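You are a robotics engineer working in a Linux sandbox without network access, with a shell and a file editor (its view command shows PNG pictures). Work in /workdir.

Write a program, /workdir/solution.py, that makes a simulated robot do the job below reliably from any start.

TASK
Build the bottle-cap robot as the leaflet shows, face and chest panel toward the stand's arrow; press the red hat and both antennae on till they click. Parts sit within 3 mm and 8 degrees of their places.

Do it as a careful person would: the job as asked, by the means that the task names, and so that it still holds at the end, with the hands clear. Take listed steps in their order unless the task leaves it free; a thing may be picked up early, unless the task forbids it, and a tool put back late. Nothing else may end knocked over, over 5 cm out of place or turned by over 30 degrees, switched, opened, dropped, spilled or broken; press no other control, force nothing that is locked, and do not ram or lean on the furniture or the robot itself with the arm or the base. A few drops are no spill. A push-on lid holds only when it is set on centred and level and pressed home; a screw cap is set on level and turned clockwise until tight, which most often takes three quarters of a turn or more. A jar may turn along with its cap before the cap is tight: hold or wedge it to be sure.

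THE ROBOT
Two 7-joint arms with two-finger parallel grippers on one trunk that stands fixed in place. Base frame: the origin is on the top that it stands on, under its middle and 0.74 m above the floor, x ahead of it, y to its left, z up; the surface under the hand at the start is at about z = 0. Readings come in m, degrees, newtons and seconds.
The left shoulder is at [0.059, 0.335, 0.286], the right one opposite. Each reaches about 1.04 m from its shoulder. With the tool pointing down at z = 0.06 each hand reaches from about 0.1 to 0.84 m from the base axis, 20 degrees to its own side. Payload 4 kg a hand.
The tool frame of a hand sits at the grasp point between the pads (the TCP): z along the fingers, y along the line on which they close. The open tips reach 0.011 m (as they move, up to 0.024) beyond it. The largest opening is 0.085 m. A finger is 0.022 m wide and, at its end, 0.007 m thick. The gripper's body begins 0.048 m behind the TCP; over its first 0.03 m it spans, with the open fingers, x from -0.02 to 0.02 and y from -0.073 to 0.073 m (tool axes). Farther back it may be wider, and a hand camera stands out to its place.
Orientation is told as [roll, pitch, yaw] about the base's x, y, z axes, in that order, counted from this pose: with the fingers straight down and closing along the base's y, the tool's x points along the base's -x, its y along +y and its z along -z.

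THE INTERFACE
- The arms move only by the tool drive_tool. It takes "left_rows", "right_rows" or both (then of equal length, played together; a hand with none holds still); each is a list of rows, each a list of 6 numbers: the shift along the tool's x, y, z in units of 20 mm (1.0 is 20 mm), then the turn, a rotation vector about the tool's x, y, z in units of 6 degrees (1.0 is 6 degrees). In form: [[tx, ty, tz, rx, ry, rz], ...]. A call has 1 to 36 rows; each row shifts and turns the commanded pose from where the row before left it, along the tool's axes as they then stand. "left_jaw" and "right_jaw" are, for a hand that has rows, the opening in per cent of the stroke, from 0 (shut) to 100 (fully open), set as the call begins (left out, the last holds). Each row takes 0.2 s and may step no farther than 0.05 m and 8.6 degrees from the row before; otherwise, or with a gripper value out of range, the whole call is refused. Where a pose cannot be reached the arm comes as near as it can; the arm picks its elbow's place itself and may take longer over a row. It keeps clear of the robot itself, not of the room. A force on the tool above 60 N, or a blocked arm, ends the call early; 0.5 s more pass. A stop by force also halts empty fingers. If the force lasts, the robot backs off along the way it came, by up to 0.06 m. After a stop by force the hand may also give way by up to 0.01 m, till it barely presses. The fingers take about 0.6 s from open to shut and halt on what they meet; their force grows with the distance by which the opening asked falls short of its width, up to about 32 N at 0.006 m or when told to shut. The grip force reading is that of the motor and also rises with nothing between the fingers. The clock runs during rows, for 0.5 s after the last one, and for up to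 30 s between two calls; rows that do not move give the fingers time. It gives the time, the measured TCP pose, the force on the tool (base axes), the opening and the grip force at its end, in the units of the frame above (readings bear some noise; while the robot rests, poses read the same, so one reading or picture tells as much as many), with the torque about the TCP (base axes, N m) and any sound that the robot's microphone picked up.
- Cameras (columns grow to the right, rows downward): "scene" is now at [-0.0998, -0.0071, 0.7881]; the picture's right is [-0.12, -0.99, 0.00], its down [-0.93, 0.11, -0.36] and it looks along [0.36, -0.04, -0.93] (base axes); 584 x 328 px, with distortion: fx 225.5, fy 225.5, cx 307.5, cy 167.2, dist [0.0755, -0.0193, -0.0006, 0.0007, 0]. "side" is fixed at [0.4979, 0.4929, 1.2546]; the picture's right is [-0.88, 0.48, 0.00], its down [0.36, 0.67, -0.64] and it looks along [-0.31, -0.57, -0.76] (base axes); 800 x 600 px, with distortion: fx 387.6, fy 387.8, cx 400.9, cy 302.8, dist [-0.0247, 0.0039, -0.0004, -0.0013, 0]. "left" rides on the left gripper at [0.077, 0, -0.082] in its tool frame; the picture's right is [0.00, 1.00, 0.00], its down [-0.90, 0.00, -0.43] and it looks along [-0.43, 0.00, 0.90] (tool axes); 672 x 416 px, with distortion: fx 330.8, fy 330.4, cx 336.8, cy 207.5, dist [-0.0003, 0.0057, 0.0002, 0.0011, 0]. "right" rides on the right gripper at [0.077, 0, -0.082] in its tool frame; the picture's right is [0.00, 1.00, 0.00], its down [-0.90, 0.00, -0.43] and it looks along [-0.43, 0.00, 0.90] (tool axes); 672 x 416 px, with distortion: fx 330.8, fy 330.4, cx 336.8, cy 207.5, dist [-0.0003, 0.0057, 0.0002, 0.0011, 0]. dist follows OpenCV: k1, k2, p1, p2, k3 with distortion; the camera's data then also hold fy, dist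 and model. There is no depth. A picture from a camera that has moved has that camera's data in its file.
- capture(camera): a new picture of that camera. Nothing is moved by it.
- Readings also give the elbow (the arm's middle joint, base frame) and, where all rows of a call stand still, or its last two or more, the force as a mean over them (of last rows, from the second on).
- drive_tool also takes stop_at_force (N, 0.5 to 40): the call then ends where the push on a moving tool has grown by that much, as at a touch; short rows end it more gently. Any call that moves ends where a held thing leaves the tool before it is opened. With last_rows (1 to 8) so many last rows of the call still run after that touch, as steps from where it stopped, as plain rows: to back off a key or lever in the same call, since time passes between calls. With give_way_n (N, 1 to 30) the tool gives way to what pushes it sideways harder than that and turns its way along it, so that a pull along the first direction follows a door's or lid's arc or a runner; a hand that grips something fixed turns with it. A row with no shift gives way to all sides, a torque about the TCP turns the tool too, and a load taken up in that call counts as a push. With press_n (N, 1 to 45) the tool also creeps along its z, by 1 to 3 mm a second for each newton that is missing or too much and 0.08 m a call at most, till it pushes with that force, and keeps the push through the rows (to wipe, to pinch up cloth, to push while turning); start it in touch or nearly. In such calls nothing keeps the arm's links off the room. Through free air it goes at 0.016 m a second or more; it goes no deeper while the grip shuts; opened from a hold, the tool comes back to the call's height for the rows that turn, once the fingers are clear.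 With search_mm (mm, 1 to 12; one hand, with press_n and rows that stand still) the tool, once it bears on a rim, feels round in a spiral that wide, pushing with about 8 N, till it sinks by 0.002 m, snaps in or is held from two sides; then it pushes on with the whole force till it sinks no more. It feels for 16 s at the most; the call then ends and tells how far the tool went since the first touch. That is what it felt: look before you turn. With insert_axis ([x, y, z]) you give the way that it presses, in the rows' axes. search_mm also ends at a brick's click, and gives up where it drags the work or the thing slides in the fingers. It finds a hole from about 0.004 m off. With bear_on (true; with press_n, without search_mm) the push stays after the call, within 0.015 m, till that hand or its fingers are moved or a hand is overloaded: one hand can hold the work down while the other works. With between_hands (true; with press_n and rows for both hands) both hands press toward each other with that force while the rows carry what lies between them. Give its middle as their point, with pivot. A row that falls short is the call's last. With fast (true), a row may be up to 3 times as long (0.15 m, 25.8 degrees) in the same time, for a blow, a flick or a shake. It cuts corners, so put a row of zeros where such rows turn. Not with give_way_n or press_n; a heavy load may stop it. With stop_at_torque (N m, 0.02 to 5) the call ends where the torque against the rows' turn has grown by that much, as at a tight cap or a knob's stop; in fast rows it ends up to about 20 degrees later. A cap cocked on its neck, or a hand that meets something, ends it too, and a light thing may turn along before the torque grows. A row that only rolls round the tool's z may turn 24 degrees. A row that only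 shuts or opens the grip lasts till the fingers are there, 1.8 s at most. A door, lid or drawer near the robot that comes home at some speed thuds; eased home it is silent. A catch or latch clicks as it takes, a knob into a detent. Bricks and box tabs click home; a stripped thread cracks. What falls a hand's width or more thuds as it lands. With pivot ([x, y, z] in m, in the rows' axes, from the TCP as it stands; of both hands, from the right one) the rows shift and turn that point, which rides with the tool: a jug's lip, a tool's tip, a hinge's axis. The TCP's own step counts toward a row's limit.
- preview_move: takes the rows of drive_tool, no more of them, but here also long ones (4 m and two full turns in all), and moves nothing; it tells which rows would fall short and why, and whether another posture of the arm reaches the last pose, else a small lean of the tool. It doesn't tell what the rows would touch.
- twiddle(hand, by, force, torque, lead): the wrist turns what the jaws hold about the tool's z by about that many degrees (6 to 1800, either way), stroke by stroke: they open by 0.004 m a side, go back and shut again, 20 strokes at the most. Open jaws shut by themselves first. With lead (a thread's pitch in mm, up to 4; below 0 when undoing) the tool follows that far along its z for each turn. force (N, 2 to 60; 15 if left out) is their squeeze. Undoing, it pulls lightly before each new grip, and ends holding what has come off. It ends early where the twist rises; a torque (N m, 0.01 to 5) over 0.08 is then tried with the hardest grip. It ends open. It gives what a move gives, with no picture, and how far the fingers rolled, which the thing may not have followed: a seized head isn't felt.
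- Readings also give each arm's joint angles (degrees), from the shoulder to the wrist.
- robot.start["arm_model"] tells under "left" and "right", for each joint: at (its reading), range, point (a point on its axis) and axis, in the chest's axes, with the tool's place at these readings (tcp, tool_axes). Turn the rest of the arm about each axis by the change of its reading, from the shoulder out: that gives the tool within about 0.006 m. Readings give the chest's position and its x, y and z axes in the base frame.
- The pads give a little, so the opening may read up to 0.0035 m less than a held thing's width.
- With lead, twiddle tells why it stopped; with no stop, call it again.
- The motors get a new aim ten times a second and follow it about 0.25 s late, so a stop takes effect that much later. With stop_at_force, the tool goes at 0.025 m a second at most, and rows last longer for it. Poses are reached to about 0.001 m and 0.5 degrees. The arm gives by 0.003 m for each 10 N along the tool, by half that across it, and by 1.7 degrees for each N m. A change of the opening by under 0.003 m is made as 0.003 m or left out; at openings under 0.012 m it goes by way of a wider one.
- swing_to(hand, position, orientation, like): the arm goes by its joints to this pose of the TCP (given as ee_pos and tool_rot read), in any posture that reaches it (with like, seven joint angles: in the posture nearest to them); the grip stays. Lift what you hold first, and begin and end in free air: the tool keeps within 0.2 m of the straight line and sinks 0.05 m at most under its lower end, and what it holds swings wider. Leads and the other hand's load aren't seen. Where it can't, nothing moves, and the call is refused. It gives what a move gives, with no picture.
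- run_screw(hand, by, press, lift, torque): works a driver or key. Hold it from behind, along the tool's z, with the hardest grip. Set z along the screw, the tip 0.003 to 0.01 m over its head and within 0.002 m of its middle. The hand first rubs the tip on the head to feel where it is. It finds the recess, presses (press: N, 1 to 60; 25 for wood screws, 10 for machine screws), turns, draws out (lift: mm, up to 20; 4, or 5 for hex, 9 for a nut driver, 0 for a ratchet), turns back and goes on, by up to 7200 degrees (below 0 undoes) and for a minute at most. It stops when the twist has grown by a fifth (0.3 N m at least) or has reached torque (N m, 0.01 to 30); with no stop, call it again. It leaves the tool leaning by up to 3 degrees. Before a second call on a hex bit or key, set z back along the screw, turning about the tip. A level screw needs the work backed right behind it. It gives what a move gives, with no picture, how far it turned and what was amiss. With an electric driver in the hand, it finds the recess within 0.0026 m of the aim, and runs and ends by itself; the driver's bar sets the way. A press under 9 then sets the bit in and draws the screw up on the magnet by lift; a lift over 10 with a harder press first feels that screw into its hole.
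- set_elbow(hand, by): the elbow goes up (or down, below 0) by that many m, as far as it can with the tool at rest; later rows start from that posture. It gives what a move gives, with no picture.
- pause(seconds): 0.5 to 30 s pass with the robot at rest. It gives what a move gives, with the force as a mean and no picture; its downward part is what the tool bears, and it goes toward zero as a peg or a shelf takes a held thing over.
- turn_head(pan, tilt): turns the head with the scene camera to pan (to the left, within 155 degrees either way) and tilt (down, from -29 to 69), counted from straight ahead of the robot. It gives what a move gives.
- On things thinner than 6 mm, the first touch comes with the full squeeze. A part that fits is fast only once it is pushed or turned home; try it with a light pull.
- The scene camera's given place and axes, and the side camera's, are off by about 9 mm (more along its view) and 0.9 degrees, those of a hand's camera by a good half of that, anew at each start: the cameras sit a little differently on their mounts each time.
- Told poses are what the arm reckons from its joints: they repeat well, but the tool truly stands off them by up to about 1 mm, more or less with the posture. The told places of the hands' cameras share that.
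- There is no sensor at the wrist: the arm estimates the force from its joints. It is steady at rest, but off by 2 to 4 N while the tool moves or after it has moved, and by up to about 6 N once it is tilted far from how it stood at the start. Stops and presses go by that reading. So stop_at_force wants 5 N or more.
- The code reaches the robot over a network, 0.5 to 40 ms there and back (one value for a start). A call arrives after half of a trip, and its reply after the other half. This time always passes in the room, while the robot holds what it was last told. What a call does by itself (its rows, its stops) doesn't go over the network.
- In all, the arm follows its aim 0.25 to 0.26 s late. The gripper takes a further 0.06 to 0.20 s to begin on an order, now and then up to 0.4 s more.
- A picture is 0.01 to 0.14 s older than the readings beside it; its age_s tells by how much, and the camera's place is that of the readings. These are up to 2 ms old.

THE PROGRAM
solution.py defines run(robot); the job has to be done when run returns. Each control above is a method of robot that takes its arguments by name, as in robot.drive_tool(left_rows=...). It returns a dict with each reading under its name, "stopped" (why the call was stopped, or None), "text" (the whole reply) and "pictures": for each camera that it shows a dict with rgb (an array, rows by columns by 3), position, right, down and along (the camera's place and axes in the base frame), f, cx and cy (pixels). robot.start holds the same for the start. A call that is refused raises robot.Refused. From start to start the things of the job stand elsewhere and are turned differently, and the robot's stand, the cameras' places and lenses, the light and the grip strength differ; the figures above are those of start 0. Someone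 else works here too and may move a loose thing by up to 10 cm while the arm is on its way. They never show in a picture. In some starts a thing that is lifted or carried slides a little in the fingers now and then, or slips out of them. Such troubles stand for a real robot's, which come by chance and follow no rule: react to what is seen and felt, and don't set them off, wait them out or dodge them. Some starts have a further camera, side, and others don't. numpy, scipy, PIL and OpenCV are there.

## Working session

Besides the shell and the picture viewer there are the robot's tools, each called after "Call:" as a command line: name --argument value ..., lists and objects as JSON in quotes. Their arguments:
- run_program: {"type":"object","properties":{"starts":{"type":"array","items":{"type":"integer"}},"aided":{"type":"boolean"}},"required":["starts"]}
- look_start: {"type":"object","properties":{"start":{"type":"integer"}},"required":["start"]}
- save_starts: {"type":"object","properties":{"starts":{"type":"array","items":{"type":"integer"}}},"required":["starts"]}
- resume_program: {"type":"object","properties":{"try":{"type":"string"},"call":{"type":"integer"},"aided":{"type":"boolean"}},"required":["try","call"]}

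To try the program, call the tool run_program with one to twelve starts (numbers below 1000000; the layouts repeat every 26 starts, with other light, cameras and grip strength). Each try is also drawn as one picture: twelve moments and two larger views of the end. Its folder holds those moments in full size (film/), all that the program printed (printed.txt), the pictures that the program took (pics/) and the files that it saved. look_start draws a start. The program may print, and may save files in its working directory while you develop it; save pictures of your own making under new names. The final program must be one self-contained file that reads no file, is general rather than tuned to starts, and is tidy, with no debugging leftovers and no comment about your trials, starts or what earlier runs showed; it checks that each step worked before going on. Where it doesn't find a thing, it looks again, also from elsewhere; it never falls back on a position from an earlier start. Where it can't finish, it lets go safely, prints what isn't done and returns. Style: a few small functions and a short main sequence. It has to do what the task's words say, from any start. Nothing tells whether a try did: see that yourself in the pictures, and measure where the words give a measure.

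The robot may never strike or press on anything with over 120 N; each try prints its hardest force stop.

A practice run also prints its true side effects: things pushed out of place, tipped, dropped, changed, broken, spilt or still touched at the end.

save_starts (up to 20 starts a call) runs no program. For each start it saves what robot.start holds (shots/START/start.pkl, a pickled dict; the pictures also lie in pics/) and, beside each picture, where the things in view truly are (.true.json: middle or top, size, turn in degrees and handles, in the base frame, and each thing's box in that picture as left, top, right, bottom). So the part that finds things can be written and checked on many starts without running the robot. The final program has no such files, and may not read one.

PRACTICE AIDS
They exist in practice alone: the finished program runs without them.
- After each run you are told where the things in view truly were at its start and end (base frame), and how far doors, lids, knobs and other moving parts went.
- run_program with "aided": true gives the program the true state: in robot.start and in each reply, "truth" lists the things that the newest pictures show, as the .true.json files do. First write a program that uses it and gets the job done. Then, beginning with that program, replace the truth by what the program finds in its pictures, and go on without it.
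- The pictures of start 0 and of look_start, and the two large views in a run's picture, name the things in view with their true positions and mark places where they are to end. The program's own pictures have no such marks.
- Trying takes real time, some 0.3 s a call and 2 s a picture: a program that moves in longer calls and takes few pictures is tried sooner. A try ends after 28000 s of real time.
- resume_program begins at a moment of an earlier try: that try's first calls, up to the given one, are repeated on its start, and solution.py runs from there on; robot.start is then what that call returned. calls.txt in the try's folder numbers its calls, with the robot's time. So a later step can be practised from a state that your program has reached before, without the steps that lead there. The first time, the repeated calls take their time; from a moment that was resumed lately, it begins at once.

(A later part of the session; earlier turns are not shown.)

```bash
cd /workdir && cat src/d_arm.py src/e_bench.py
```

```text
# ---------------------------------------------------------------- one arm

LINKS = (0, 420.8, 0, 314.3, 0, 309.5, 0)
JOINT_LIMITS = np.array([168, 120, 168, 143, 115, 112, 168])
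PARKED = np.array([0, -30, 0, 88, 0, 22, 0])
DOWN = turn('y', 180)
UPPER_ARM, FOREARM = (blank(lathe((52, -length), (60, -30), (60, 50), sides=12), pitch=20) for length in LINKS[1:4:2])


def hand(tool, opening):
    return [Placed(shape, tool) for shape in (fingers(round(opening)), PALM, WRIST)]


class Arm:
    """An arm with its gripper and camera. A held thing's pose is in the tool's frame."""

    def __init__(self, robot, side):
        self.robot, self.side = robot, side
        self.signs = np.array([1, 1, -1, 1, -1, 1, -1]) if side == 'right' else np.array([-1, 1, 1, 1, 1, 1, 1])
        self.shoulder = np.array([60, -330 * self.signs[0], 285.7])
        self.held, self.width, self.clicked = None, 0, False
        self.read(robot.start)
        self.aim = self.tool
        picture = robot.start['pictures'][side]
        camera = shift(*1000 * np.array(picture['position']))
        camera[:3, :3] = Rotation.from_matrix(np.c_[picture['right'], picture['down'], picture['along']]).as_matrix()
        self.mount = inv(self.tool) @ camera
        self.casts = [colour_cast(picture['rgb'])]

    def read(self, reply):
        self.tool = shift(*1000 * np.array(reply[self.side + '_ee_pos'])) @ turn('xyz', reply[self.side + '_tool_rot']) @ DOWN
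        self.joints = np.array(reply[self.side + '_joint angles'])
        self.opening = 1000 * reply[self.side + '_opening']
        self.load = reply[self.side + '_force'][2]
        self.clicked |= any(line.startswith('heard') and ('snap' in line or 'click' in line) for line in reply['text'].split('\n'))

    def frames(self, joints):
        """The poses at the end of each link; the last is the tool's."""
        frames = [shift(*self.shoulder)]
        for axis, angle, length in zip('zyzyzyz', joints * self.signs + (0, 0, 0, 0, 0, 0, 180), LINKS):
            frames.append(frames[-1] @ turn(axis, angle) @ shift(z=length))
        return frames

    def solve(self, tool):
        """The joint angles for a tool pose, elbow up."""
        upper, fore, hand = LINKS[1::2]
        x, y, z = apply(tool, (0, 0, -hand)) - self.shoulder
        bend = np.arccos(np.clip((x * x + y * y + z * z - upper ** 2 - fore ** 2) / (2 * upper * fore), -1, 1))
        lift = np.arctan2(np.hypot(x, y), z) - np.arctan2(fore * np.sin(bend), upper + fore * np.cos(bend))
        bearing, lift, bend = np.degrees([np.arctan2(y, x), lift, bend])
        wrist = turn('ZY', (bearing, lift + bend)).T @ tool
        roll, pitch, spin = np.degrees([np.arctan2(wrist[1, 2], wrist[0, 2]), np.arccos(np.clip(wrist[2, 2], -1, 1)),
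                                        np.arctan2(-wrist[2, 1], wrist[2, 0])])
        if abs(roll) > 130:
            roll, pitch, spin = roll % 360 - 180, -pitch, spin % 360 - 180
        return np.array([bearing, lift, 0, bend, roll, pitch, spin]) * self.signs

    def strain(self, tool):
        """A cost for nearing the joints' limits; infinite beyond them."""
        joints = self.solve(tool)
        spare = min(*(JOINT_LIMITS - abs(joints)), joints[3] - 20, abs(joints[5]) - 8)
        return np.inf if spare < 0 else max(0, 1 - spare / 15) ** 2 + abs(joints[4]) / 200

    def burden(self, tool):
        return [Thing(self.held.kind, tool @ self.held.pose)] if self.held else []

    def bulk(self, joints, opening):
        """The placed shapes of the arm, from the fingers to the shoulder."""
        frames = self.frames(joints)
        return [*hand(frames[-1], opening), Placed(FOREARM, frames[4]), Placed(UPPER_ARM, frames[2])]

    def settle(self, reply, aim):
        """Takes in a reply, and notices a held part that has gone."""
        self.read(reply)
        self.aim = self.tool if reply['stopped'] else aim
        if self.held and self.opening < self.width - 5:
            name, self.held = self.held.kind.name, None
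            raise Snag(f'the {name} slipped out of the fingers')

    def swing(self, end, stride=55):
        """Goes to the given joint angles, in arcs short enough to stay near their chords."""
        for joints in np.linspace(self.joints, end, 2 + int(abs(end - self.joints)[:6].max() // stride))[1:]:
            tool = self.frames(joints)[-1]
            try:
                reply = self.robot.swing_to(hand=self.side, position=(tool[:3, 3] / 1000).tolist(), like=joints.tolist(),
                                            orientation=Rotation.from_matrix((tool @ DOWN)[:3, :3]).as_euler('xyz', degrees=True).tolist())
            except self.robot.Refused as refusal:
                if stride < 15:
                    raise Snag(f'the {self.side} arm will not go there: {refusal}')
                return self.swing(end, stride / 2)
            self.settle(reply, tool)
            if norm(self.tool[:3, 3] - tool[:3, 3]) > 10:
                raise Snag(f'the {self.side} arm was held up')

    def push(self, tool, speed, **options):
        """Aims along a straight line at speed (mm/s); gives the distance by which the tool fell short."""
        way, rotation = tool[:3, 3] - self.aim[:3, 3], between(self.aim, tool)
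        count = int(np.clip(np.ceil(max(norm(way) / (0.2 * speed), norm(rotation) / 6)), 1, 36))
        rows = [[*(way @ (self.aim @ twist([0, 0, 0, *rotation * k / count]))[:3, :3] / count / 20).tolist(), *(rotation / count / 6).tolist()]
                for k in range(count)]
        self.settle(self.robot.drive_tool(**{self.side + '_rows': rows}, **options), tool)
        return norm(self.tool[:3, 3] - tool[:3, 3])

    def glide(self, tool, speed=120):
        """A straight move through free air."""
        for _ in range(3):
            if self.push(tool, speed) < 2.5:
                return
            self.aim = self.tool
        raise Snag(f'the {self.side} arm fell short')

    def feel(self, tool):
        """A slow move that ends at a touch. The force reading is noisy, so a touch has to be felt twice."""
        short = np.inf
        for _ in range(4):
            before, short = short, self.push(tool, 25, stop_at_force=8)
            if short < 2 or before - short < 2:
                break
        return short

    def jaws(self, opening):
        if opening:
            self.held = None
        reply = self.robot.drive_tool(**{self.side + '_rows': [[0] * 6] * 3, self.side + '_jaw': float(min(100, opening / 0.85))})
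        self.settle(reply, self.aim)

    def look(self):
        self.settle(self.robot.pause(seconds=0.5), self.aim)
        picture = self.robot.capture(camera=self.side)['pictures'][self.side]
        if len(self.casts) < 9:
            self.casts.append(colour_cast(picture['rgb']))
        return Shot(picture, self)


# ---------------------------------------------------------------- the workplace

WALL = blank(slab(100, 1800, 0, 900, x=50), pitch=200)
BASE = blank(lathe((56, 0), (56, 340), sides=16))
POLE = blank(np.vstack([slab(100, 100, 0, 1, x=-30), slab(100, 120, 850, 851, x=-100)]), pitch=20)
RIM_AND_BLOCKS = blank(*[slab(306, 4, 0, 14, y=y) for y in (-106, 106)], *[slab(4, 216, 0, 14, x=x) for x in (-151, 151)], *BLOCKS, pitch=4)
LEAFLET = blank(np.array([[x, y, z] for x in (-360, 260) for y, z in ((128, 0), (224, 275), (380, 275), (380, 0))]), pitch=25)
# Ways round: three joint angles of a drawn-in arm, how far the forearm has turned, and over which part of its turn the shoulder keeps to them.
VIAS = [(*posture, roll, *part) for part, posture, roll in product([(0.5, 0.5), (0, 0), (1, 1), (0, 1)],
                                                                   [(10, 95, 70), (-5, 115, 50), (20, 65, 80), (0, 95, 20), (-10, 130, 60)], (0.5, 0, 1))]
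VIAS += list(np.random.default_rng(0).uniform((-30, 50, 15, 0, -0.2, 0.5), (45, 135, 100, 1, 0.5, 1.2), (60, 6)))


def around_tray(pose):
    """The tray's rim and blocks, and the leaflet and the wall behind it."""
    if pose[0, 1] < 0:
        pose = pose @ turn('z', 180)
    pose = shift(*pose[:3, 3]) @ turn('z', np.degrees(np.arctan2(pose[1, 0], pose[0, 0])))
    return [Placed(RIM_AND_BLOCKS, pose), Placed(LEAFLET, pose), Placed(WALL, shift(pose[0, 3] + 375))]


def side_wall(y):
    return Placed(WALL, shift(y=y) @ turn('z', 90))


def apart(a, b):
    return norm(a.middle - b.middle) > 10 and clearance([a], [b], 1) > -3


def bottom(shapes):
    return min(shape.low[2] for shape in shapes)


class Bench:
    """What stands where, and how the arms get about among it and look at it."""

    def __init__(self, robot):
        self.arms = [Arm(robot, 'right'), Arm(robot, 'left')]
        self.loose, self.built, self.scenery = [], [], []
        self.trunk = [Placed(BASE, shift(*arm.shoulder[:2])) for arm in self.arms] + [Placed(POLE, shift())]
        left = self.arms[1]
        self.wall = side_wall(max(450, *[shape.high[1] + 30 for shape in left.bulk(left.joints, 85)]))
        self.ceiling = 280   # what hasn't been seen may reach this high
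        self.last_seen, self.failed = {}, []

    def things(self, but=None):
        return [thing for thing in self.loose + self.built + self.scenery + self.trunk if thing is not but]

    def other(self, arm):
        return self.arms[arm is self.arms[0]]

    def obstacles(self, arm, but=None, parked=True):
        other = self.other(arm)
        return [*self.things(but), self.wall, *other.bulk(PARKED if parked else other.joints, 85)]

    def room(self, arm, joints, obstacles):
        """The free space round the forearm, the hand and what it holds."""
        shapes = arm.bulk(joints, arm.opening)[:-1]
        shapes += arm.burden(shapes[0].pose)
        return min(clearance(shapes, obstacles, 16, 0), bottom(shapes) - self.ceiling + 10)

    def use(self, arm):
        """Parks the other arm, high and out of the way."""
        other = self.other(arm)
        if abs(other.joints - PARKED).max() > 5:
            self.go(other, other.frames(PARKED)[-1])
        return arm

    def least_room(self, arm, path, obstacles, enough):
        """The least room along a path of joint angles; the search ends when it is no more than enough."""
        least = np.inf
        for first, last in zip(path, path[1:]):
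            for joints in np.linspace(first, last, 3 + int(max(abs(last - first) / (2, 2, 3, 2, 4, 4, 8)))):
                least = min(least, self.room(arm, joints, obstacles))
                if least <= enough:
                    return least
        return least

    def column(self, arm, tool, obstacles):
        """A tool pose and the ones straight above it that the arm is free to rise to, each with its room."""
        column = [(self.room(arm, arm.solve(tool), obstacles), tool)]
        for higher in (raised(tool, lift) for lift in np.arange(15, 460 - tool[2, 3], 15)):
            room = self.room(arm, arm.solve(higher), obstacles)
            if arm.strain(higher) == np.inf or room < 2 <= column[-1][0]:
                break
            column.append((room, higher))
        return column

    def route(self, arm, starts, ends, obstacles):
        """The lowest of the starts and ends between which a swing is clear, and its joint angles."""
        best, lowest = (-np.inf,), min(starts[0][2, 3], ends[0][2, 3])
        for level, via in chain(product(np.arange(0, 460, 25) + lowest, [None]), product((lowest + 50, 200, 300), VIAS)):
            start, end = (next((tool for tool in tools if tool[2, 3] > level - 1), tools[-1]) for tools in (starts, ends))
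            path = [arm.joints if start is arm.tool else arm.solve(start), arm.solve(end)]
            if via is not None:
                lift, bend, pitch, roll, *parts = via
                path[1:1] = [(path[0] + (path[1] - path[0]) * (part, 0, 1, 0, roll, 0, 0.5)) * (1, 0, 1, 0, 1, 0, 1) + (0, lift, 0, bend, 0, pitch, 0)
                             for part in sorted(set(parts))]
                if any(arm.frames(joints)[-1][2, 3] < 200 or abs(joints[0]) > JOINT_LIMITS[0] for joints in path[1:-1]):
                    continue
            least = self.least_room(arm, path, obstacles, best[0])
            if least > best[0]:
                best = least, start, path[1:], end
            if best[0] > (15 if via is None else 8):
                break
        if best[0] < 2:
            raise Snag(f'the {arm.side} arm has no free way')
        return best[1:]

    def go(self, arm, goal):
        """Moves the tool to a pose, straight if that is short and clear, else over the top.

        Close to the trunk, the arm keeps clear of it by itself.
        """
        forearm = arm.bulk(arm.joints, 0)[3:4]
        obstacles = [o for o in self.obstacles(arm, parked=False) if o not in self.trunk or clearance(forearm, [o]) > 8]
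        way, rotation = goal[:3, 3] - arm.tool[:3, 3], between(arm.tool, goal)
        line = [shift(*way * part) @ arm.tool @ twist([0, 0, 0, *rotation * part]) for part in np.linspace(0, 1, 12)[1:]]
        if norm(way) > 180 or norm(rotation) > 12 or any(arm.strain(t) == np.inf or self.room(arm, arm.solve(t), obstacles) < 4 for t in line):
            starts, ends = ([tool for _, tool in self.column(arm, pose, obstacles)] for pose in (arm.tool, goal))
            start, path, end = self.route(arm, starts, ends, obstacles)
            if start is not arm.tool:
                arm.push(start, 120)
                _, path, end = self.route(arm, [arm.tool], ends, obstacles)
            for joints in path:
                arm.swing(joints)
            if end is goal:
                return
        arm.glide(goal)

    def rise(self, arm):
        """Goes straight up till the hand and what it holds are free."""
        column = self.column(arm, arm.tool, self.obstacles(arm))
        tool = next((tool for room, tool in column if room > 12), column[-1][1])
        if tool is not arm.tool:
            arm.push(tool, 60)

    def look_from(self, arm, options):
        """A picture from the cheapest of the (cost, tool pose) options that is free, as a list."""
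        obstacles = self.obstacles(arm)
        for cost, tool in by_cost((cost + arm.strain(tool), tool) for cost, tool in options):
            if cost < np.inf and self.room(arm, arm.solve(tool), obstacles) > 10:
                self.go(self.use(arm), tool)
                return [arm.look()]
        return []

    def view(self, arm, target, distance, yaw):
        """A picture of a point; at yaw 180 the camera looks toward its own shoulder."""
        bearing = np.degrees(np.arctan2(*(target[:2] - arm.shoulder[:2])[::-1]))
        options = []
        for swivel, lean, way, scale in product((0, -25, 25), (0, 15, 30), range(0, 360, 60), (1, 1.15, 1.4)):
            tool = turn('z', bearing + yaw + swivel) @ turn('ZYZ', (way, lean, -way)) @ DOWN
            tool[:3, 3] = target - apply(tool @ arm.mount, (0, 0, distance * scale))
            options.append((abs(swivel) / 30 + lean / 20 + 4 * (scale - 1), tool))
        return self.look_from(arm, options)

    def circle(self, arm, target, distance, yaws=(300, 180, 60)):
        return [shot for yaw in yaws for shot in self.view(arm, target, distance, yaw)]

    def nearest(self, point):
        """The arms, the one nearer to a point first."""
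        return sorted(self.arms, key=lambda arm: norm(arm.shoulder - point))

    def peek(self, arm, tool, side):
        """A picture past the fingers, from beside a tool pose, of what lies ahead of it."""
        return self.look_from(arm, [(lift / 40 + abs(back - 50) / 30 + abs(aside - 35) / 25, raised(tool @ shift(-back, side * aside, -25), lift))
                                    for lift, back, aside in product((0, 15, 30, 50, 80, 120), (50, 25, 0), (35, 15))])

    def inspect(self, arm, tool):
        """Pictures from both sides of a tool pose, and then from the pose itself."""
        shots = self.peek(arm, tool, 1) + self.peek(arm, tool, -1)
        self.go(arm, tool)
        return shots + [arm.look()]

    def base(self, step):
        return next(thing for thing in self.built if thing.kind is step.base)

    def seat(self, step):
        return self.base(step).pose @ step.seat

    def move_built(self, first, pose):
        """Gives a built thing a new pose; those set on after it go along."""
        move = pose @ self.built[first].back
        self.built[first:] = [Thing(thing.kind, move @ thing.pose) for thing in self.built[first:]]

    def locate(self, shots):
        """Follows the stand, the body and the head in pictures; gives the kinds that were seen."""
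        seen = []
        for index, kind in enumerate(thing.kind for thing in self.built):
            if kind in PLAY:
                others = self.things(self.built[index])
                pose = fit(kind.shape, self.built[index].pose, shots, np.array(PLAY[kind]), others, (12, 8, 5, 3, 2, 2))
                if confirmed(support(kind.shape, pose, shots, others)):
                    self.move_built(index, pose)
                    seen.append(kind)
        return seen

    def missing(self, kind):
        held = [arm.held for arm in self.arms if arm.held]
        return sum(step.kind is kind for step in STEPS) - sum(thing.kind is kind for thing in self.loose + self.built + held)

    def review(self, shots, wanted=None):
        """Brings the tray and the loose parts up to date with pictures, and looks in them for missing parts."""
        found, others = [], self.loose + self.built
        tray = fit(TRAY.shape, self.scenery[0].pose, shots, np.array([2, 2, 0.5, 0.01, 0.01, 0.5]), others)
        if confirmed(support(TRAY.shape, tray, shots, others), 2):
            self.scenery = around_tray(tray)
        for thing in list(self.loose):
            shape, others = thing.shape, self.things(thing)
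            pose = fit(shape, thing.pose, shots, doubt_at_rest(thing.pose), others, (12, 8, 5, 3, 2))
            lengths = support(shape, pose, shots, others)
            in_view = sum(shot.shows(thing.skin, others).mean() > 0.7 for shot in shots)
            if in_view > 1 or (in_view and not confirmed(lengths)):
                self.loose.remove(thing)
                self.last_seen[thing.kind] = thing.middle
                if confirmed(lengths, 2):
                    found.append((evidence(lengths), Thing(thing.kind, pose)))
        self.admit(found + (detect(wanted, shots, [t for t in self.things() if t.shape is not wanted.shape]) if wanted else []), shots)
        for kind in PARTS:
            if self.missing(kind):
                self.admit(detect(kind, shots, self.things()), shots)

    def admit(self, found, shots):
        """Takes in things by the weight of their evidence, unless their place or number is taken."""
        for _, thing in sorted(found, key=lambda pair: -pair[0]):
            outside = all(fixed.distance([thing.middle], 1) > 0 for fixed in self.scenery)
            if self.missing(thing.kind) and outside and all(apart(thing, other) for other in self.loose + self.built):
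                self.loose.append(face_first(thing, shots, self.things()))

    def sweep(self, near):
        """Pairs of pictures of ever farther places, starting near a point."""
        places = [near, *[np.array([x, y, 10]) for x in (-20, 110, 260, 410) for y in range(-620, 500, 160)]]
        for place in sorted(places, key=lambda place: norm(place - near)):
            for arm in self.nearest(place):
                shots = [] if self.other(arm).held else self.circle(arm, place, 330, (220, 140, 60))
                if len(shots) > 1:
                    yield shots
                    break

    def find(self, kind):
        """The loose parts of a kind; those that have gone from sight are searched for."""
        sweep = self.sweep(self.last_seen.get(kind, self.scenery[0].middle))
        while self.missing(kind):
            shots = next(sweep, None)
            if not shots:
                raise Lost(f'the {kind.name} is not to be seen')
            self.review(shots)
        return [thing for thing in self.loose if thing.kind is kind]

    def sight(self, kind, shots):
        """The best sighting of the stand or the tray in any one picture."""
        for shots in chain([shots], self.sweep(np.array([300, -200, 10]))):
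            found = [pair for shot in shots for pair in detect(kind, [shot], times=1)]
            if found:
                return max(found, key=lambda pair: pair[0])[1]
        raise Lost(f'the {kind.name} is not to be seen')

    def relocate(self):
        """Finds the stand again, with all that is on it."""
        self.move_built(0, self.sight(STAND, []).pose)

    def survey(self):
        """Looks over the table with both hands, and calibrates their cameras on the stand."""
        for arm in self.arms:
            arm.push(raised(arm.tool, max(0, self.ceiling + 30 - arm.tool[2, 3])), 120)
        shots = []
        for arm, bearings in zip(self.arms[::-1], ((0, -30, -60), (60, 30, 0, -35, -70))):
            for bearing in bearings:
                shots += self.view(arm, apply(shift(*arm.shoulder[:2]) @ turn('z', bearing), (270, 0, 0)), 420, 180)
        self.built = [self.sight(STAND, shots)]
        self.scenery = around_tray(self.sight(TRAY, shots).pose)
        self.ceiling = 140
        for arm in self.arms:
            close = self.circle(arm, apply(self.built[0].pose, (0, 0, 20)), 270, (320, 250, 180, 110, 40))
            sightings = [(shot, found[0][1].pose) for shot in close for found in [detect(STAND, [shot], times=1)] if found]
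            if len(sightings) < 3:
                raise Lost('the stand is not to be seen from near')
            self.built = [Thing(STAND, calibrate(arm, sightings))]
            shots += close
        tray = self.sight(TRAY, shots).pose
        self.scenery = around_tray(fit(TRAY.shape, tray, shots, doubt_at_rest(tray)))
        self.review(shots)
        self.wall = side_wall(max([450] + [thing.middle[1] + 190 for thing in self.loose]))
        for kind in PARTS:
            self.find(kind)
        self.ceiling = 14
```

```bash
cd /workdir && cat src/f_plan.py src/z_dev.py; cat t32.py; cat mkheld.py; cat build.sh mkres.py lg.sh
```

```text
# ---------------------------------------------------------------- choosing grips

Hold = namedtuple('Hold', 'cost tool opening')
Plan = namedtuple('Plan', 'cost thing arm grip take put')
NO_HOLD, NO_PLAN = Hold(np.inf, None, None), Plan(np.inf, *[None] * 5)
FAIR_COST = 9


def by_cost(options):
    return sorted(options, key=lambda option: option[0])


def spins(kind, pose):
    """(cost, pose) pairs for the turns of a part about its axis that leave it the same."""
    if not kind.round:
        return [(0, pose)]
    if abs(pose[2, 2]) > 0.9:
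        return [(0, pose @ turn('z', angle)) for angle in range(0, 360, 15)]
    down = np.degrees(np.arctan2(-pose[2, 1], -pose[2, 0]))
    return [(abs(angle) / 15, pose @ turn('z', down + angle)) for angle in range(-45, 46, 15)]


def best_hold(bench, arm, grip, places, floor, but=None, limit=np.inf):
    """The best way to have a grip on a part at one of the (cost, pose) places, coming from above."""
    options, obstacles = [], bench.obstacles(arm, but)
    for cost, pose in places:
        tool = pose @ grip.pose
        if cost < limit and tool[2, 2] < 0.1 and bottom(hand(tool, grip.width)) > floor + 0.3:
            cost += max(arm.strain(raised(tool, lift)) for lift in (0, 40, 90))
            cost += poor_view(tool)
            cost += 2 * sum(norm(tool[:3, 3] - t[:3, 3]) < 20 and norm(between(tool, t)) < 20 for t in bench.failed)
            options += [Hold(cost + extra, tool, grip.width + slack) for slack, extra in ((14, 0), (8, 0.7), (4, 2))]
    best = NO_HOLD
    for option in by_cost(options):
        if option.cost >= min(best.cost, limit):
            break
        room = clearance(hand(option.tool, option.opening) + hand(option.tool, grip.width)[:1], obstacles, 6, 0.5)
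        if room > 0.5 and clearance([arm.bulk(arm.solve(raised(option.tool, lift)), 0)[3] for lift in (0, 90)], obstacles, 16, 15) > 15:
            best = by_cost([best, option._replace(cost=option.cost + (6 - room) ** 2 / 10)])[0]
    return best


def best_arm(bench, options, places, but=None):
    """The arm that best has one of the grips at one of the places, and its hold."""
    holds = [(best_hold(bench, arm, grip, [(cost + grip.cost, pose) for cost, pose in places], 0, but), arm)
             for arm, grip in product(bench.arms, options)]
    hold, arm = min(holds, key=lambda pair: pair[0].cost)
    if hold.cost == np.inf:
        raise Lost('neither hand can get at the head')
    return arm, hold


def takes(bench, thing, grips, limit=np.inf):
    """The ways to take a part, as plans that still lack its setting down."""
    plans = []
    for grip, arm in product(grips, bench.arms):
        cost = grip.cost + norm(thing.middle - arm.shoulder) / 300
        take = best_hold(bench, arm, grip, spins(thing.kind, thing.pose), thing.low[2], thing, limit - cost)
        if take.cost < np.inf:
            plans.append(Plan(cost + take.cost, thing, arm, grip, take, None))
    return plans


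def best_plan(bench, plans, places, floor=0):
    """The best of the plans, completed by setting the part at one of the places."""
    best = NO_PLAN
    for plan in by_cost(plans):
        if plan.cost < best.cost:
            put = best_hold(bench, plan.arm, plan.grip, places, floor, plan.thing, best.cost - plan.cost)
            best = by_cost([best, plan._replace(cost=plan.cost + put.cost, put=put)])[0]
    return best


def seats(step, seat):
    return [(drop / 10, pose) for drop in step.drops for _, pose in spins(step.kind, raised(seat, drop))]


def clear_spots(bench, thing):
    """The part, laid at free places on the tray in all directions."""
    kind, tray = thing.kind, bench.scenery[0].pose
    rest = shift(*-apply(kind.rests[0], kind.shape.middle)[:2], 4) @ kind.rests[0]
    for y, x, yaw in product((20, 50), (-40, 30, -100, 100), range(0, 360, 45)):
        there = Thing(kind, tray @ shift(x, y) @ turn('z', yaw) @ rest)
        if clearance([there], bench.things(thing)) > 15:
            yield there


def way_round(bench, thing, places):
    """A plan to lay a part down where it can be taken well; its cost includes setting it on from there."""
    kind, best = thing.kind, NO_PLAN
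    plans = by_cost(takes(bench, thing, [*kind.grips, *kind.rescues]))[:8]
    for there in clear_spots(bench, thing):
        plan = best_plan(bench, plans, spins(kind, raised(there.pose, 1)), 4)
        if plan.cost < np.inf:
            after = best_plan(bench, takes(bench, there, kind.grips, 8), places).cost
            best = by_cost([best, plan._replace(cost=min(after, 12) + plan.cost / 2 + 1)])[0]
            if best.cost < FAIR_COST:
                break
    return best


def way_out(bench, thing):
    """How to drag a part to where it can be taken: (cost, arm, first tool pose, stroke, the part afterwards)."""
    kind, others, best = thing.kind, bench.things(), (np.inf,)
    top, axis = thing.skin[thing.skin[:, 2] > thing.high[2] - 1].mean(0), unit(thing.pose[:3, 2] * (1, 1, 0))
    top[2], snug = thing.high[2], min(clearance([thing], others), 0)
    for length, bearing in product((10, 18), range(0, 360, 20)):
        way = apply(turn('z', bearing), (length, 0, 0))
        path = [Thing(kind, shift(*way * part) @ thing.pose) for part in (0.3, 0.6, 1)]
        rolled = (way - axis * (way @ axis)) * (kind.round and abs(thing.pose[2, 2]) < 0.9)
        if clearance(path, others) < snug - 0.5:
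            continue
        after = min([plan.cost for plan in takes(bench, path[-1], [*kind.grips, *kind.rescues], 9)], default=20 - clearance(path[-1:], others, 10))
        for arm, grip in product(bench.arms, POKES):
            first = shift(*top - rolled / 2) @ turn('z', bearing)
            holds = [best_hold(bench, arm, grip, [(0, shift(*(way + rolled) * part) @ first)], 0) for part in (0, 0.5, 1)]
            best = by_cost([best, (after + grip.cost + max(hold.cost for hold in holds) / 2 + norm(rolled) / 6, arm, holds[0].tool, way + rolled, path[-1])])[0]
    return best




# ---- development only
import pickle as _pk, time as _tm, sys as _sys, traceback as _tb
np.set_printoptions(suppress=True, precision=2, linewidth=200)
_LOG = []; _ST = {'bench': None, 't': 0, 'calls': 0}
def _b(T, mid=(0, 0, 0)):
    v = T[:3, 0] if abs(T[2, 2]) > .9 else T[:3, 2]
    return '%s yaw %.1f tilt %.1f' % (apply(T, mid).round(1), np.degrees(np.arctan2(v[1], v[0])), np.degrees(np.arccos(np.clip(T[2, 2], -1, 1))))
_F = []
def _w(*a):
    if not _F: _F.append(open('log.txt', 'w'))
    print(*a, file=_F[0], flush=True)
def _p(*a): _w('[%d %.0fs #%d]' % (_ST['calls'], _ST['t'], len(_LOG)), *a)
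def _dump(ts): return [(t.kind.name, t.pose.copy()) for t in ts]
def _wrap(owner, name, after=None, before=None):
    old = getattr(owner, name) if not isinstance(owner, dict) else owner[name]
    def new(*a, **k):
        if before: before(*a, **k)
        r = old(*a, **k)
        if after: after(r, *a, **k)
        return r
    if isinstance(owner, dict): owner[name] = new
    else: setattr(owner, name, new)
def _shot(_, shot, picture, arm):
    b = _ST['bench']; shot.n = len(_LOG)
    pic = {k: v for k, v in picture.items() if k != 'rgb'}; pic['png'] = cv2.imencode('.png', picture['rgb'])[1]
    stack = [f.name for f in _tb.extract_stack() if f.name not in ('new', '_shot', '<listcomp>', 'look')][-5:]
    _LOG.append(dict(pic=pic, side=arm.side, tool=arm.tool.copy(), opening=arm.opening, mount=arm.mount.copy(), casts=list(arm.casts), call=_ST['calls'],
                     held=_dump([arm.held]) if arm.held else [], loose=_dump(b.loose), built=_dump(b.built), stack=stack))
_wrap(Shot, '__init__', _shot)
_wrap(Bench, '__init__', lambda r, b, *a: _ST.update(bench=b))
def _reviewed(r, b, shots, wanted=None):
    _p('review', [s.n for s in shots], wanted and wanted.name, 'missing', [k.name for k in PARTS if b.missing(k)], 'tray', _b(b.scenery[0].pose)[:32])
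    for t in b.loose:
        if (not wanted and len(shots) > 9) or t.kind is wanted:
            l = support(t.kind.shape, t.pose, shots, b.things(t)); _w('      ', t.kind.name, _b(t.pose, t.kind.shape.middle), 'sup %.2f/%.0f' % (l[:, 0].sum() / (l[:, 1].sum() + 1e-9), l[:, 1].sum()))
_wrap(Bench, 'review', _reviewed)
_wrap(globals(), 'calibrate', lambda r, arm, s: _p('calibrated', arm.side, len(s), arm.mount[:3, 3], 'stand', _b(r)))
_wrap(Bench, 'survey', lambda r, b: _p('tray', _b(b.scenery[0].pose)))
_wrap(Snag, '__init__', lambda r, e, *a: _p('SNAG', *a))
def _sup(shape, pose, shots, others=()):
    l = support(shape, pose, shots, others); return ' '.join('%.2f/%.0f' % (a / (b + 1e-9), b) for a, b in l)
def _located(r, b, shots):
    _p('locate', [s.n for s in shots], [k.name for k in r])
    for t in b.built:
        if t.kind in PLAY: _w('      ', t.kind.name, _b(t.pose), _sup(t.shape, t.pose, shots, b.things(t)))
_wrap(Bench, 'locate', _located)
def _rel(a, b): return '%s %s' % ((inv(a) @ b)[:3, 3].round(1), between(a, b).round(1))
def _held(r, arm, shots):
    m = arm.held.shape.middle; d = arm.held.pose @ inv(_ST['held'])
    _p('held moved', (apply(arm.held.pose, m) - apply(_ST['held'], m)).round(1), between(np.eye(4), d).round(1), _sup(arm.held.shape, arm.held.pose, [s.in_hand() for s in shots]))
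_wrap(globals(), 'measure_held', _held, lambda arm, shots: _ST.update(held=arm.held.pose))
_wrap(globals(), 'take', lambda r, b, plan: _p('taken, opening %.1f' % plan.arm.opening),
      lambda b, plan: _p('TAKE', plan.thing.kind.name, plan.arm.side, 'cost %.1f' % plan.cost, _b(plan.thing.pose, plan.thing.shape.middle), 'tilt %.0f/%.0f' % tuple(np.degrees(np.arccos(-t.tool[2, 2])) for t in (plan.take, plan.put)), 'w %.1f open %.1f' % (plan.grip.width, plan.take.opening)))
_wrap(globals(), 'way_out', lambda r, b, t: _p('DRAG', t.kind.name, _b(t.pose, t.shape.middle), r[0], r[3:4]))
_wrap(globals(), 'lay_down', None, lambda b, arm, put=None: _p('LAY DOWN'))
_wrap(globals(), 'do', None, lambda b, step: _p('==== STEP', len(b.built), step.kind.name))
_wrap(globals(), 'press', lambda r, arm, force: _p('pressed', arm.clicked, arm.tool[:3, 3]))
_wrap(Arm, 'push', lambda r, arm, tool, speed, **k: (k or speed == 10) and _p('  push short %.1f' % r, (arm.tool[:3, 3] - tool[:3, 3]).round(1), 'z %.1f load %.1f open %.1f' % (arm.tool[2, 3], arm.load, arm.opening)))
def _inplace(r, b, step, shots, thing=None):
    shape, seat, others = step.kind.shape, b.seat(step), b.things(thing)
    pose = fit(shape, seat, shots, np.array([2, 2, 1, 1, 1, 5]), others)
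    _p('in place', r, [s.n for s in shots], _rel(seat, pose), _sup(shape, pose, shots, others))
_wrap(globals(), 'in_place', _inplace)
class _Spy:
    def __init__(s, robot): s._r = robot; s.start = robot.start; s.Refused = robot.Refused; s.trace = []
    def __getattr__(s, name):
        def call(**k):
            r = getattr(s._r, name)(**k)
            _ST['calls'] += 1; _ST['t'] = r.get('time', _ST['t'])
            heard = [l for l in r['text'].split('\n') if l.startswith('heard')]
            if heard or r['stopped']: _p('   ', name, heard, r['stopped'])
            s.trace.append((name, k, {a: v for a, v in r.items() if a != 'pictures'}))
            return r
        return call
def _traced(job):
    def run(robot):
        spy = _Spy(robot); t = _tm.process_time()
        try: job(spy)
        except Exception: _w(_tb.format_exc()); print('EXCEPTION')
        _p('END cpu %.0f pictures %d' % (_tm.process_time() - t, len(_LOG)))
        _pk.dump(dict(shots=_LOG, trace=spy.trace, built=_dump(_ST['bench'].built), mounts={a.side: a.mount for a in _ST['bench'].arms}, scenery=[t.pose for t in _ST['bench'].scenery]), open('log.pkl', 'wb'))
    return run
from dev import *
D=pickle.load(open('/tmp/held.pkl','rb'))
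def shot_of(d):
    e=d['e']; a=types.SimpleNamespace(tool=e['tool'],opening=e['opening'],casts=e['casts'],mount=e['mount'],burden=lambda t:[])
    return Shot(dict(e['pic'],rgb=cv2.imdecode(e['pic']['png'],1)),a).in_hand()
def ways(t,d,slide,pivot):
    w=6 if t.kind is ANTENNA else .3; pads=np.array([0,0,fingertip(d['e']['opening'])-6])
    return np.array([*np.diag([.3,.6+w/5,.3,w,.5,w]),*[[*(-T[2,:3]*(1,0,1)*slide),0,0,0] for T in (d['pick'],d['e']['tool'])],[*np.cross((0,np.radians(pivot),0),t.middle-pads),0,pivot,0]])
def err(d,a,b):
    R=d['e']['tool'][:3,:3]; v=R@(b[:3,3]-a[:3,3]); return np.array([norm(v[:2]),v[2],np.degrees(np.arccos(min(1,a[:3,2]@b[:3,2])))])
if __name__=='__main__':
  res={}
  for d in D:
    if not d['first']: continue
    t=things_of(d['e']['held'])[0]; sh=shot_of(d); row=[]
    for sl,pv in ((0,0),(2,0),(2,2),(2,6)):
        p=fit(t.shape,t.pose,[sh],ways(t,d,sl,pv),(),(12,8,5,3,2,2)); b,u=support(t.shape,p,[sh])[0]; row.append([*err(d,t.pose,p),b/u])
    res.setdefault(t.kind.name,[]).append(row)
  for k,r in res.items():
    r=np.array(r); print(k,len(r))
    for j in range(4): print('   lat',np.percentile(r[:,j,0],(50,90,100)).round(1),'z',np.percentile(r[:,j,1],(0,10,50,90,100)).round(1),'ang',np.percentile(r[:,j,2],(50,90,100)).round(1),'sup',np.percentile(r[:,j,3],(0,10,50)))
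"""dataset of in-hand pictures"""
from dev import *
out=[]
for d in sorted(glob.glob('runs/01[1-9]*/log.pkl')+glob.glob('runs/02*/log.pkl')):
    if '013_' in d: continue
    name=d.split('/')[1]; L=Log(name); last=None
    for n,e in enumerate(L.e):
        if 'take' in e['stack']: pick=e['tool']; first=True
        if e['held'] and 'thread' in e['stack'] and 'peek' not in e['stack']:
            sh=L.shot(n).in_hand(); sh.arm=types.SimpleNamespace(mount=e['mount']); sh.map('red'); sh.maps={}
            out.append(dict(run=name,n=n,e={k:v for k,v in e.items() if k not in('loose','built')},pick=pick,first=first)); first=False
pickle.dump(out,open('/tmp/held.pkl','wb')); print(len(out))
#!/bin/bash
# build.sh [extra file]: development build
cd /workdir; cat src/[a-y]_*.py src/z_dev.py $1 > solution.py; echo "run = _traced(run)" >> solution.py; python3 -m py_compile solution.py
"""mkres.py RUN step [extra code]: build a solution that resumes at the beginning of a step; prints the call number"""
import sys,re,pickle,base64,subprocess,glob
d=glob.glob('/workdir/runs/%s'%sys.argv[1])[0]; log=pickle.load(open(d+'/log.pkl','rb'))
call,n=map(int,re.search(r'\[(\d+) \d+s #(\d+)\] ==== STEP %s '%sys.argv[2],open(d+'/log.txt').read()).groups())
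e=log['shots'][n]; L=lambda l:[(k,p.tolist()) for k,p in l]
st=dict(loose=L(e['loose']),built=L(e['built']),tray=log['scenery'][0].tolist(),mounts={k:m.tolist() for k,m in log['mounts'].items()},
        casts={s:[c.tolist() for c in [x for x in log['shots'] if x['side']==s][-1]['casts']] for s in ('left','right')},wall=max([450]+[p[1,3]+190 for k,p in log['shots'][18]['loose']]))
open('/tmp/res.py','w').write('''
_STATE = %r
def _survey(b):
    by = {k.name: k for k in PARTS + [STAND]}
    b.loose, b.built = ([Thing(by[k], np.array(p)) for k, p in _STATE[w]] for w in ('loose', 'built'))
    b.scenery = around_tray(np.array(_STATE['tray'])); b.wall = side_wall(float(_STATE['wall'])); b.ceiling = 14
    for a in b.arms: a.mount = np.array(_STATE['mounts'][a.side]); a.casts = [np.array(c) for c in _STATE['casts'][a.side]]
Bench.survey = _survey
_run, _do = run, do
def do(b, step):
    if [s is step for s in STEPS].index(True) + 1 >= len(b.built): _do(b, step)
def run(robot):
    robot.start = dict(robot.pause(seconds=0.5)); robot.start['pictures'] = {s: robot.capture(camera=s)['pictures'][s] for s in ('left', 'right')}
    _run(robot)
%s
'''%({**st,'wall':float(st['wall'])},sys.argv[3] if len(sys.argv)>3 else ''))
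subprocess.run(['./build.sh','/tmp/res.py']); print('resume at call',call)
#!/bin/bash
# lg.sh run from to : log lines of steps from..to
awk -v a=$2 -v b=${3:-$2} '/==== STEP/{s=$6} s>=a && s<=b' runs/$1/log.txt | cut -c1-${W:-150} | uniq
```

```bash
cd /workdir && ./build.sh && export OMP_NUM_THREADS=1 && time python3 t32.py; cat dev.py | head -60
```

```text
wide cap 34
   lat [0.3 0.6 1.4] z [-0.4 -0.3  0.2  0.5  1.9] ang [0.2 0.3 0.9] sup [0.64 0.69 0.84]
   lat [0.3 0.6 1.2] z [-1.2 -0.8  0.3  0.9  4. ] ang [0.1 0.2 0.4] sup [0.69 0.72 0.84]
   lat [0.2 0.5 1.5] z [-1.4 -0.8  0.4  0.9  4.1] ang [0.3 1.1 2.3] sup [0.68 0.73 0.84]
   lat [0.2 0.5 1.9] z [-1.6 -0.7  0.4  0.9  4.1] ang [0.4 1.3 6.1] sup [0.68 0.72 0.84]
blue leg piece 34
   lat [0.7 1.  1.3] z [-0.4 -0.2 -0.   0.2  0.3] ang [0.5 0.7 0.8] sup [0.59 0.65 0.75]
   lat [0.7 0.8 1.1] z [-0.8 -0.6 -0.   0.4  0.7] ang [0.5 0.7 0.8] sup [0.58 0.67 0.77]
   lat [1.2 1.4 1.6] z [-0.9 -0.6 -0.1  0.3  0.6] ang [2.3 2.9 3.4] sup [0.64 0.73 0.81]
   lat [1.3 1.6 1.7] z [-0.8 -0.6 -0.   0.3  0.6] ang [3.  3.7 4.9] sup [0.63 0.73 0.81]
orange leg piece 34
   lat [0.6 0.9 1.2] z [-0.5 -0.3 -0.1  0.3  0.4] ang [0.5 0.6 0.7] sup [0.66 0.7  0.77]
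   lat [0.7 0.9 1. ] z [-1.4 -0.7 -0.2  0.4  0.9] ang [0.5 0.6 0.7] sup [0.69 0.73 0.77]
   lat [1.  1.4 1.5] z [-1.3 -0.7 -0.3  0.3  0.8] ang [2.1 2.8 2.9] sup [0.7  0.73 0.82]
   lat [1.1 1.5 1.7] z [-1.2 -0.7 -0.2  0.4  0.8] ang [2.6 3.5 4.2] sup [0.67 0.74 0.81]
body 17
   lat [0.6 1.2 4. ] z [-2.8 -0.7  0.5  2.   2.7] ang [0.4 1.4 3. ] sup [0.16 0.52 0.57]
   lat [0.6 1.5 4.1] z [-4.5 -2.   0.9  2.4  2.9] ang [0.3 1.4 3.2] sup [0.23 0.53 0.58]
   lat [0.7 1.8 4.4] z [-4.5 -2.1  0.8  2.4  2.9] ang [0.4 1.9 3.4] sup [0.23 0.52 0.59]
   lat [0.6 1.8 4.4] z [-4.5 -2.1  0.8  2.4  2.9] ang [0.4 1.9 3.4] sup [0.23 0.52 0.59]
arm 32
   lat [0.5 1.4 1.8] z [-1.  -0.5  0.   0.9  1.2] ang [0.4 0.8 0.9] sup [0.47 0.51 0.58]
   lat [0.8 1.3 1.7] z [-3.5 -1.7 -0.1  1.7  2.7] ang [0.3 0.6 0.9] sup [0.51 0.55 0.59]
   lat [0.9 1.6 1.9] z [-3.3 -1.9 -0.1  1.7  2.5] ang [0.4 0.9 1.3] sup [0.5  0.55 0.6 ]
   lat [0.9 1.6 1.9] z [-3.3 -1.9 -0.1  1.7  2.5] ang [0.5 1.  1.4] sup [0.5  0.55 0.6 ]
neck cap 15
   lat [0.3 0.5 0.9] z [-0.3 -0.   0.2  0.3  0.4] ang [0.1 0.2 0.3] sup [0.55 0.64 0.75]
   lat [0.2 0.4 0.6] z [-0.8 -0.1  0.3  0.7  0.8] ang [0.1 0.2 0.3] sup [0.52 0.65 0.76]
   lat [0.3 0.4 0.6] z [-0.7  0.   0.5  0.8  0.9] ang [0.6 0.9 1.4] sup [0.53 0.65 0.76]
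   lat [0.3 0.4 2.4] z [-0.9 -0.4  0.4  0.8  1. ] ang [ 0.9  1.6 10.7] sup [0.49 0.64 0.76]
head 14
   lat [0.4 0.7 0.9] z [-2.  -1.4  0.1  0.4  0.6] ang [0.2 0.3 0.5] sup [0.47 0.57 0.66]
   lat [0.4 0.7 0.8] z [-3.8 -2.2  0.1  0.6  0.8] ang [0.2 0.4 0.5] sup [0.63 0.64 0.67]
   lat [0.4 0.7 0.8] z [-3.8 -2.2  0.1  0.6  0.8] ang [0.2 0.4 0.5] sup [0.63 0.64 0.67]
   lat [0.4 0.8 0.8] z [-3.8 -2.2  0.1  0.6  0.8] ang [0.2 0.4 0.5] sup [0.63 0.64 0.67]
hat 14
   lat [0.4 0.6 0.7] z [-0.9 -0.6 -0.1 -0.   0.2] ang [0.1 0.2 0.2] sup [0.59 0.76 0.89]
   lat [0.3 0.4 0.4] z [-2.1 -1.6 -0.3  0.   0.6] ang [0.1 0.2 0.2] sup [0.72 0.76 0.91]
   lat [0.3 0.5 0.6] z [-2.1 -1.6 -0.2  0.3  0.7] ang [1.2 2.1 2.4] sup [0.77 0.79 0.92]
   lat [0.5 0.8 1.2] z [-2.  -1.5 -0.2  0.4  0.8] ang [1.8 5.  6.2] sup [0.81 0.82 0.92]
antenna 26
   lat [0.4 1.9 3.3] z [-1.4 -0.3  0.   0.2  0.6] ang [0.4 2.9 5.8] sup [0.6  0.64 0.83]
   lat [1.  2.8 3.4] z [-1.8 -0.6  0.2  1.5  2.4] ang [0.3 2.8 5.7] sup [0.64 0.72 0.86]
   lat [1.1 2.6 3.4] z [-1.8 -0.5  0.1  1.6  2.4] ang [0.8 3.5 5.8] sup [0.65 0.73 0.85]
   lat [1.2 2.1 3.4] z [-1.8 -0.5  0.1  1.7  2.5] ang [1.5 4.2 5.8] sup [0.67 0.73 0.87]
"""offline helpers"""
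import sys,glob,pickle,time,json,os,types
import numpy as np,cv2
np.set_printoptions(suppress=True,precision=2,linewidth=200)
def source(): return ''.join(open(f).read() for f in sorted(glob.glob('/workdir/src/[a-y]_*.py')))
S=types.ModuleType('S'); sys.modules['S']=S
open('/tmp/S.py','w').write(source()); exec(compile(source(),'/tmp/S.py','exec'),S.__dict__)
globals().update({k:v for k,v in S.__dict__.items() if not k.startswith('__')})
class Fake:
    def __init__(s,start): s.start=start
def draw(shot,things,scale=1,colour=(255,255,0)):
    im=cv2.resize(np.clip(shot.rgb*190,0,255).astype(np.uint8),None,fx=scale,fy=scale,interpolation=cv2.INTER_CUBIC)[...,::-1].copy()
    for shape,T in things:
        i,rim=shape.outline(apply(inv(T),shot.camera[:3,3]))
        for u,v in (shot.pixels(apply(T,shape.points[i]))+.5)*scale-.5:
            if abs(u)<1e4 and abs(v)<1e4: cv2.circle(im,(int(round(u)),int(round(v))),1 if scale>2.5 else 0,colour,-1)
    return im
def zoom(shot,shape,T,size=450,pad=1.25):
    c=shot.pixels(apply(T,shape.corners)); ww=max(np.ptp(c,axis=0).max()*pad,40); c=(c.max(0)+c.min(0))/2; sc=size/ww
    return cv2.getRectSubPix(draw(shot,[(shape,T)],sc),(size,size),tuple(map(float,np.round(c*sc))))[::-1,::-1].copy()
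def sheet(ims,out,cols=3):
    ims=list(ims)
    while len(ims)%cols: ims.append(ims[0]*0)
    cv2.imwrite(out,np.vstack([np.hstack(ims[k:k+cols]) for k in range(0,len(ims),cols)]))
def tilt(T): return np.degrees(np.arccos(np.clip(T[2,2],-1,1)))
def brief(T,mid=(0,0,0)):
    v=T[:3,0] if T[2,2]>.9 else T[:3,2]
    return '%s yaw %.1f tilt %.1f'%(apply(T,mid).round(1),np.degrees(np.arctan2(v[1],v[0])),tilt(T))
KINDS=[STAND,TRAY,WIDE_CAP,BLUE_LEG,ORANGE_LEG,NECK,BODY,HEAD,HAT,ARM,ANTENNA]
TRUE={'robot stand':STAND,'wide bottle cap':WIDE_CAP,'blue leg piece':BLUE_LEG,'orange leg piece':ORANGE_LEG,'bottle cap':NECK,'robot body':BODY,'robot head':HEAD,'toothpaste cap':HAT,'robot arm':ARM,'antenna':ANTENNA}
BYNAME={k.name:k for k in KINDS}
def things_of(l): return [Thing(BYNAME[n],p) for n,p in l]
class Log:
    def __init__(s,name):
        s.dir=sorted(glob.glob('/workdir/runs/%s*'%name))[-1]; d=pickle.load(open(s.dir+'/log.pkl','rb')); s.d=d; s.e=d['shots']; s.trace=d['trace']
        s.no=int(s.dir.split('start')[-1]); s.start=pickle.load(open('/workdir/shots/%d/start.pkl'%(s.no%26),'rb'))
        s.bench=Bench(Fake(s.start)); s.arms={a.side:a for a in s.bench.arms}
        for e in s.e: s.arms[e['side']].mount=e['mount']
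        s.cache={}
        if 'mounts' in d:
            for k,m in d['mounts'].items(): s.arms[k].mount=m
            if d['scenery']: s.bench.scenery=around_tray(d['scenery'][0])
        else:
            for k,r in (('right',range(8,13)),('left',range(13,18))): calibrate(s.arms[k],[(s.shot(n),detect(STAND,[s.shot(n)],times=1)[0][1].pose) for n in r])
    def shot(s,n):
        if n not in s.cache:
            e=s.e[n]; a=s.arms[e['side']]; a.tool=e['tool']; a.opening=e['opening']; a.casts=e['casts']; a.held=(things_of(e['held']) or [None])[0]
            s.cache[n]=Shot(dict(e['pic'],rgb=cv2.imdecode(e['pic']['png'],1)),a); a.held=None
        return s.cache[n]
    def state(s,n): s.bench.loose=things_of(s.e[n]['loose']); s.bench.built=things_of(s.e[n]['built']); return s.bench
real	0m17.336s
user	0m17.160s
sys	0m0.597s
```

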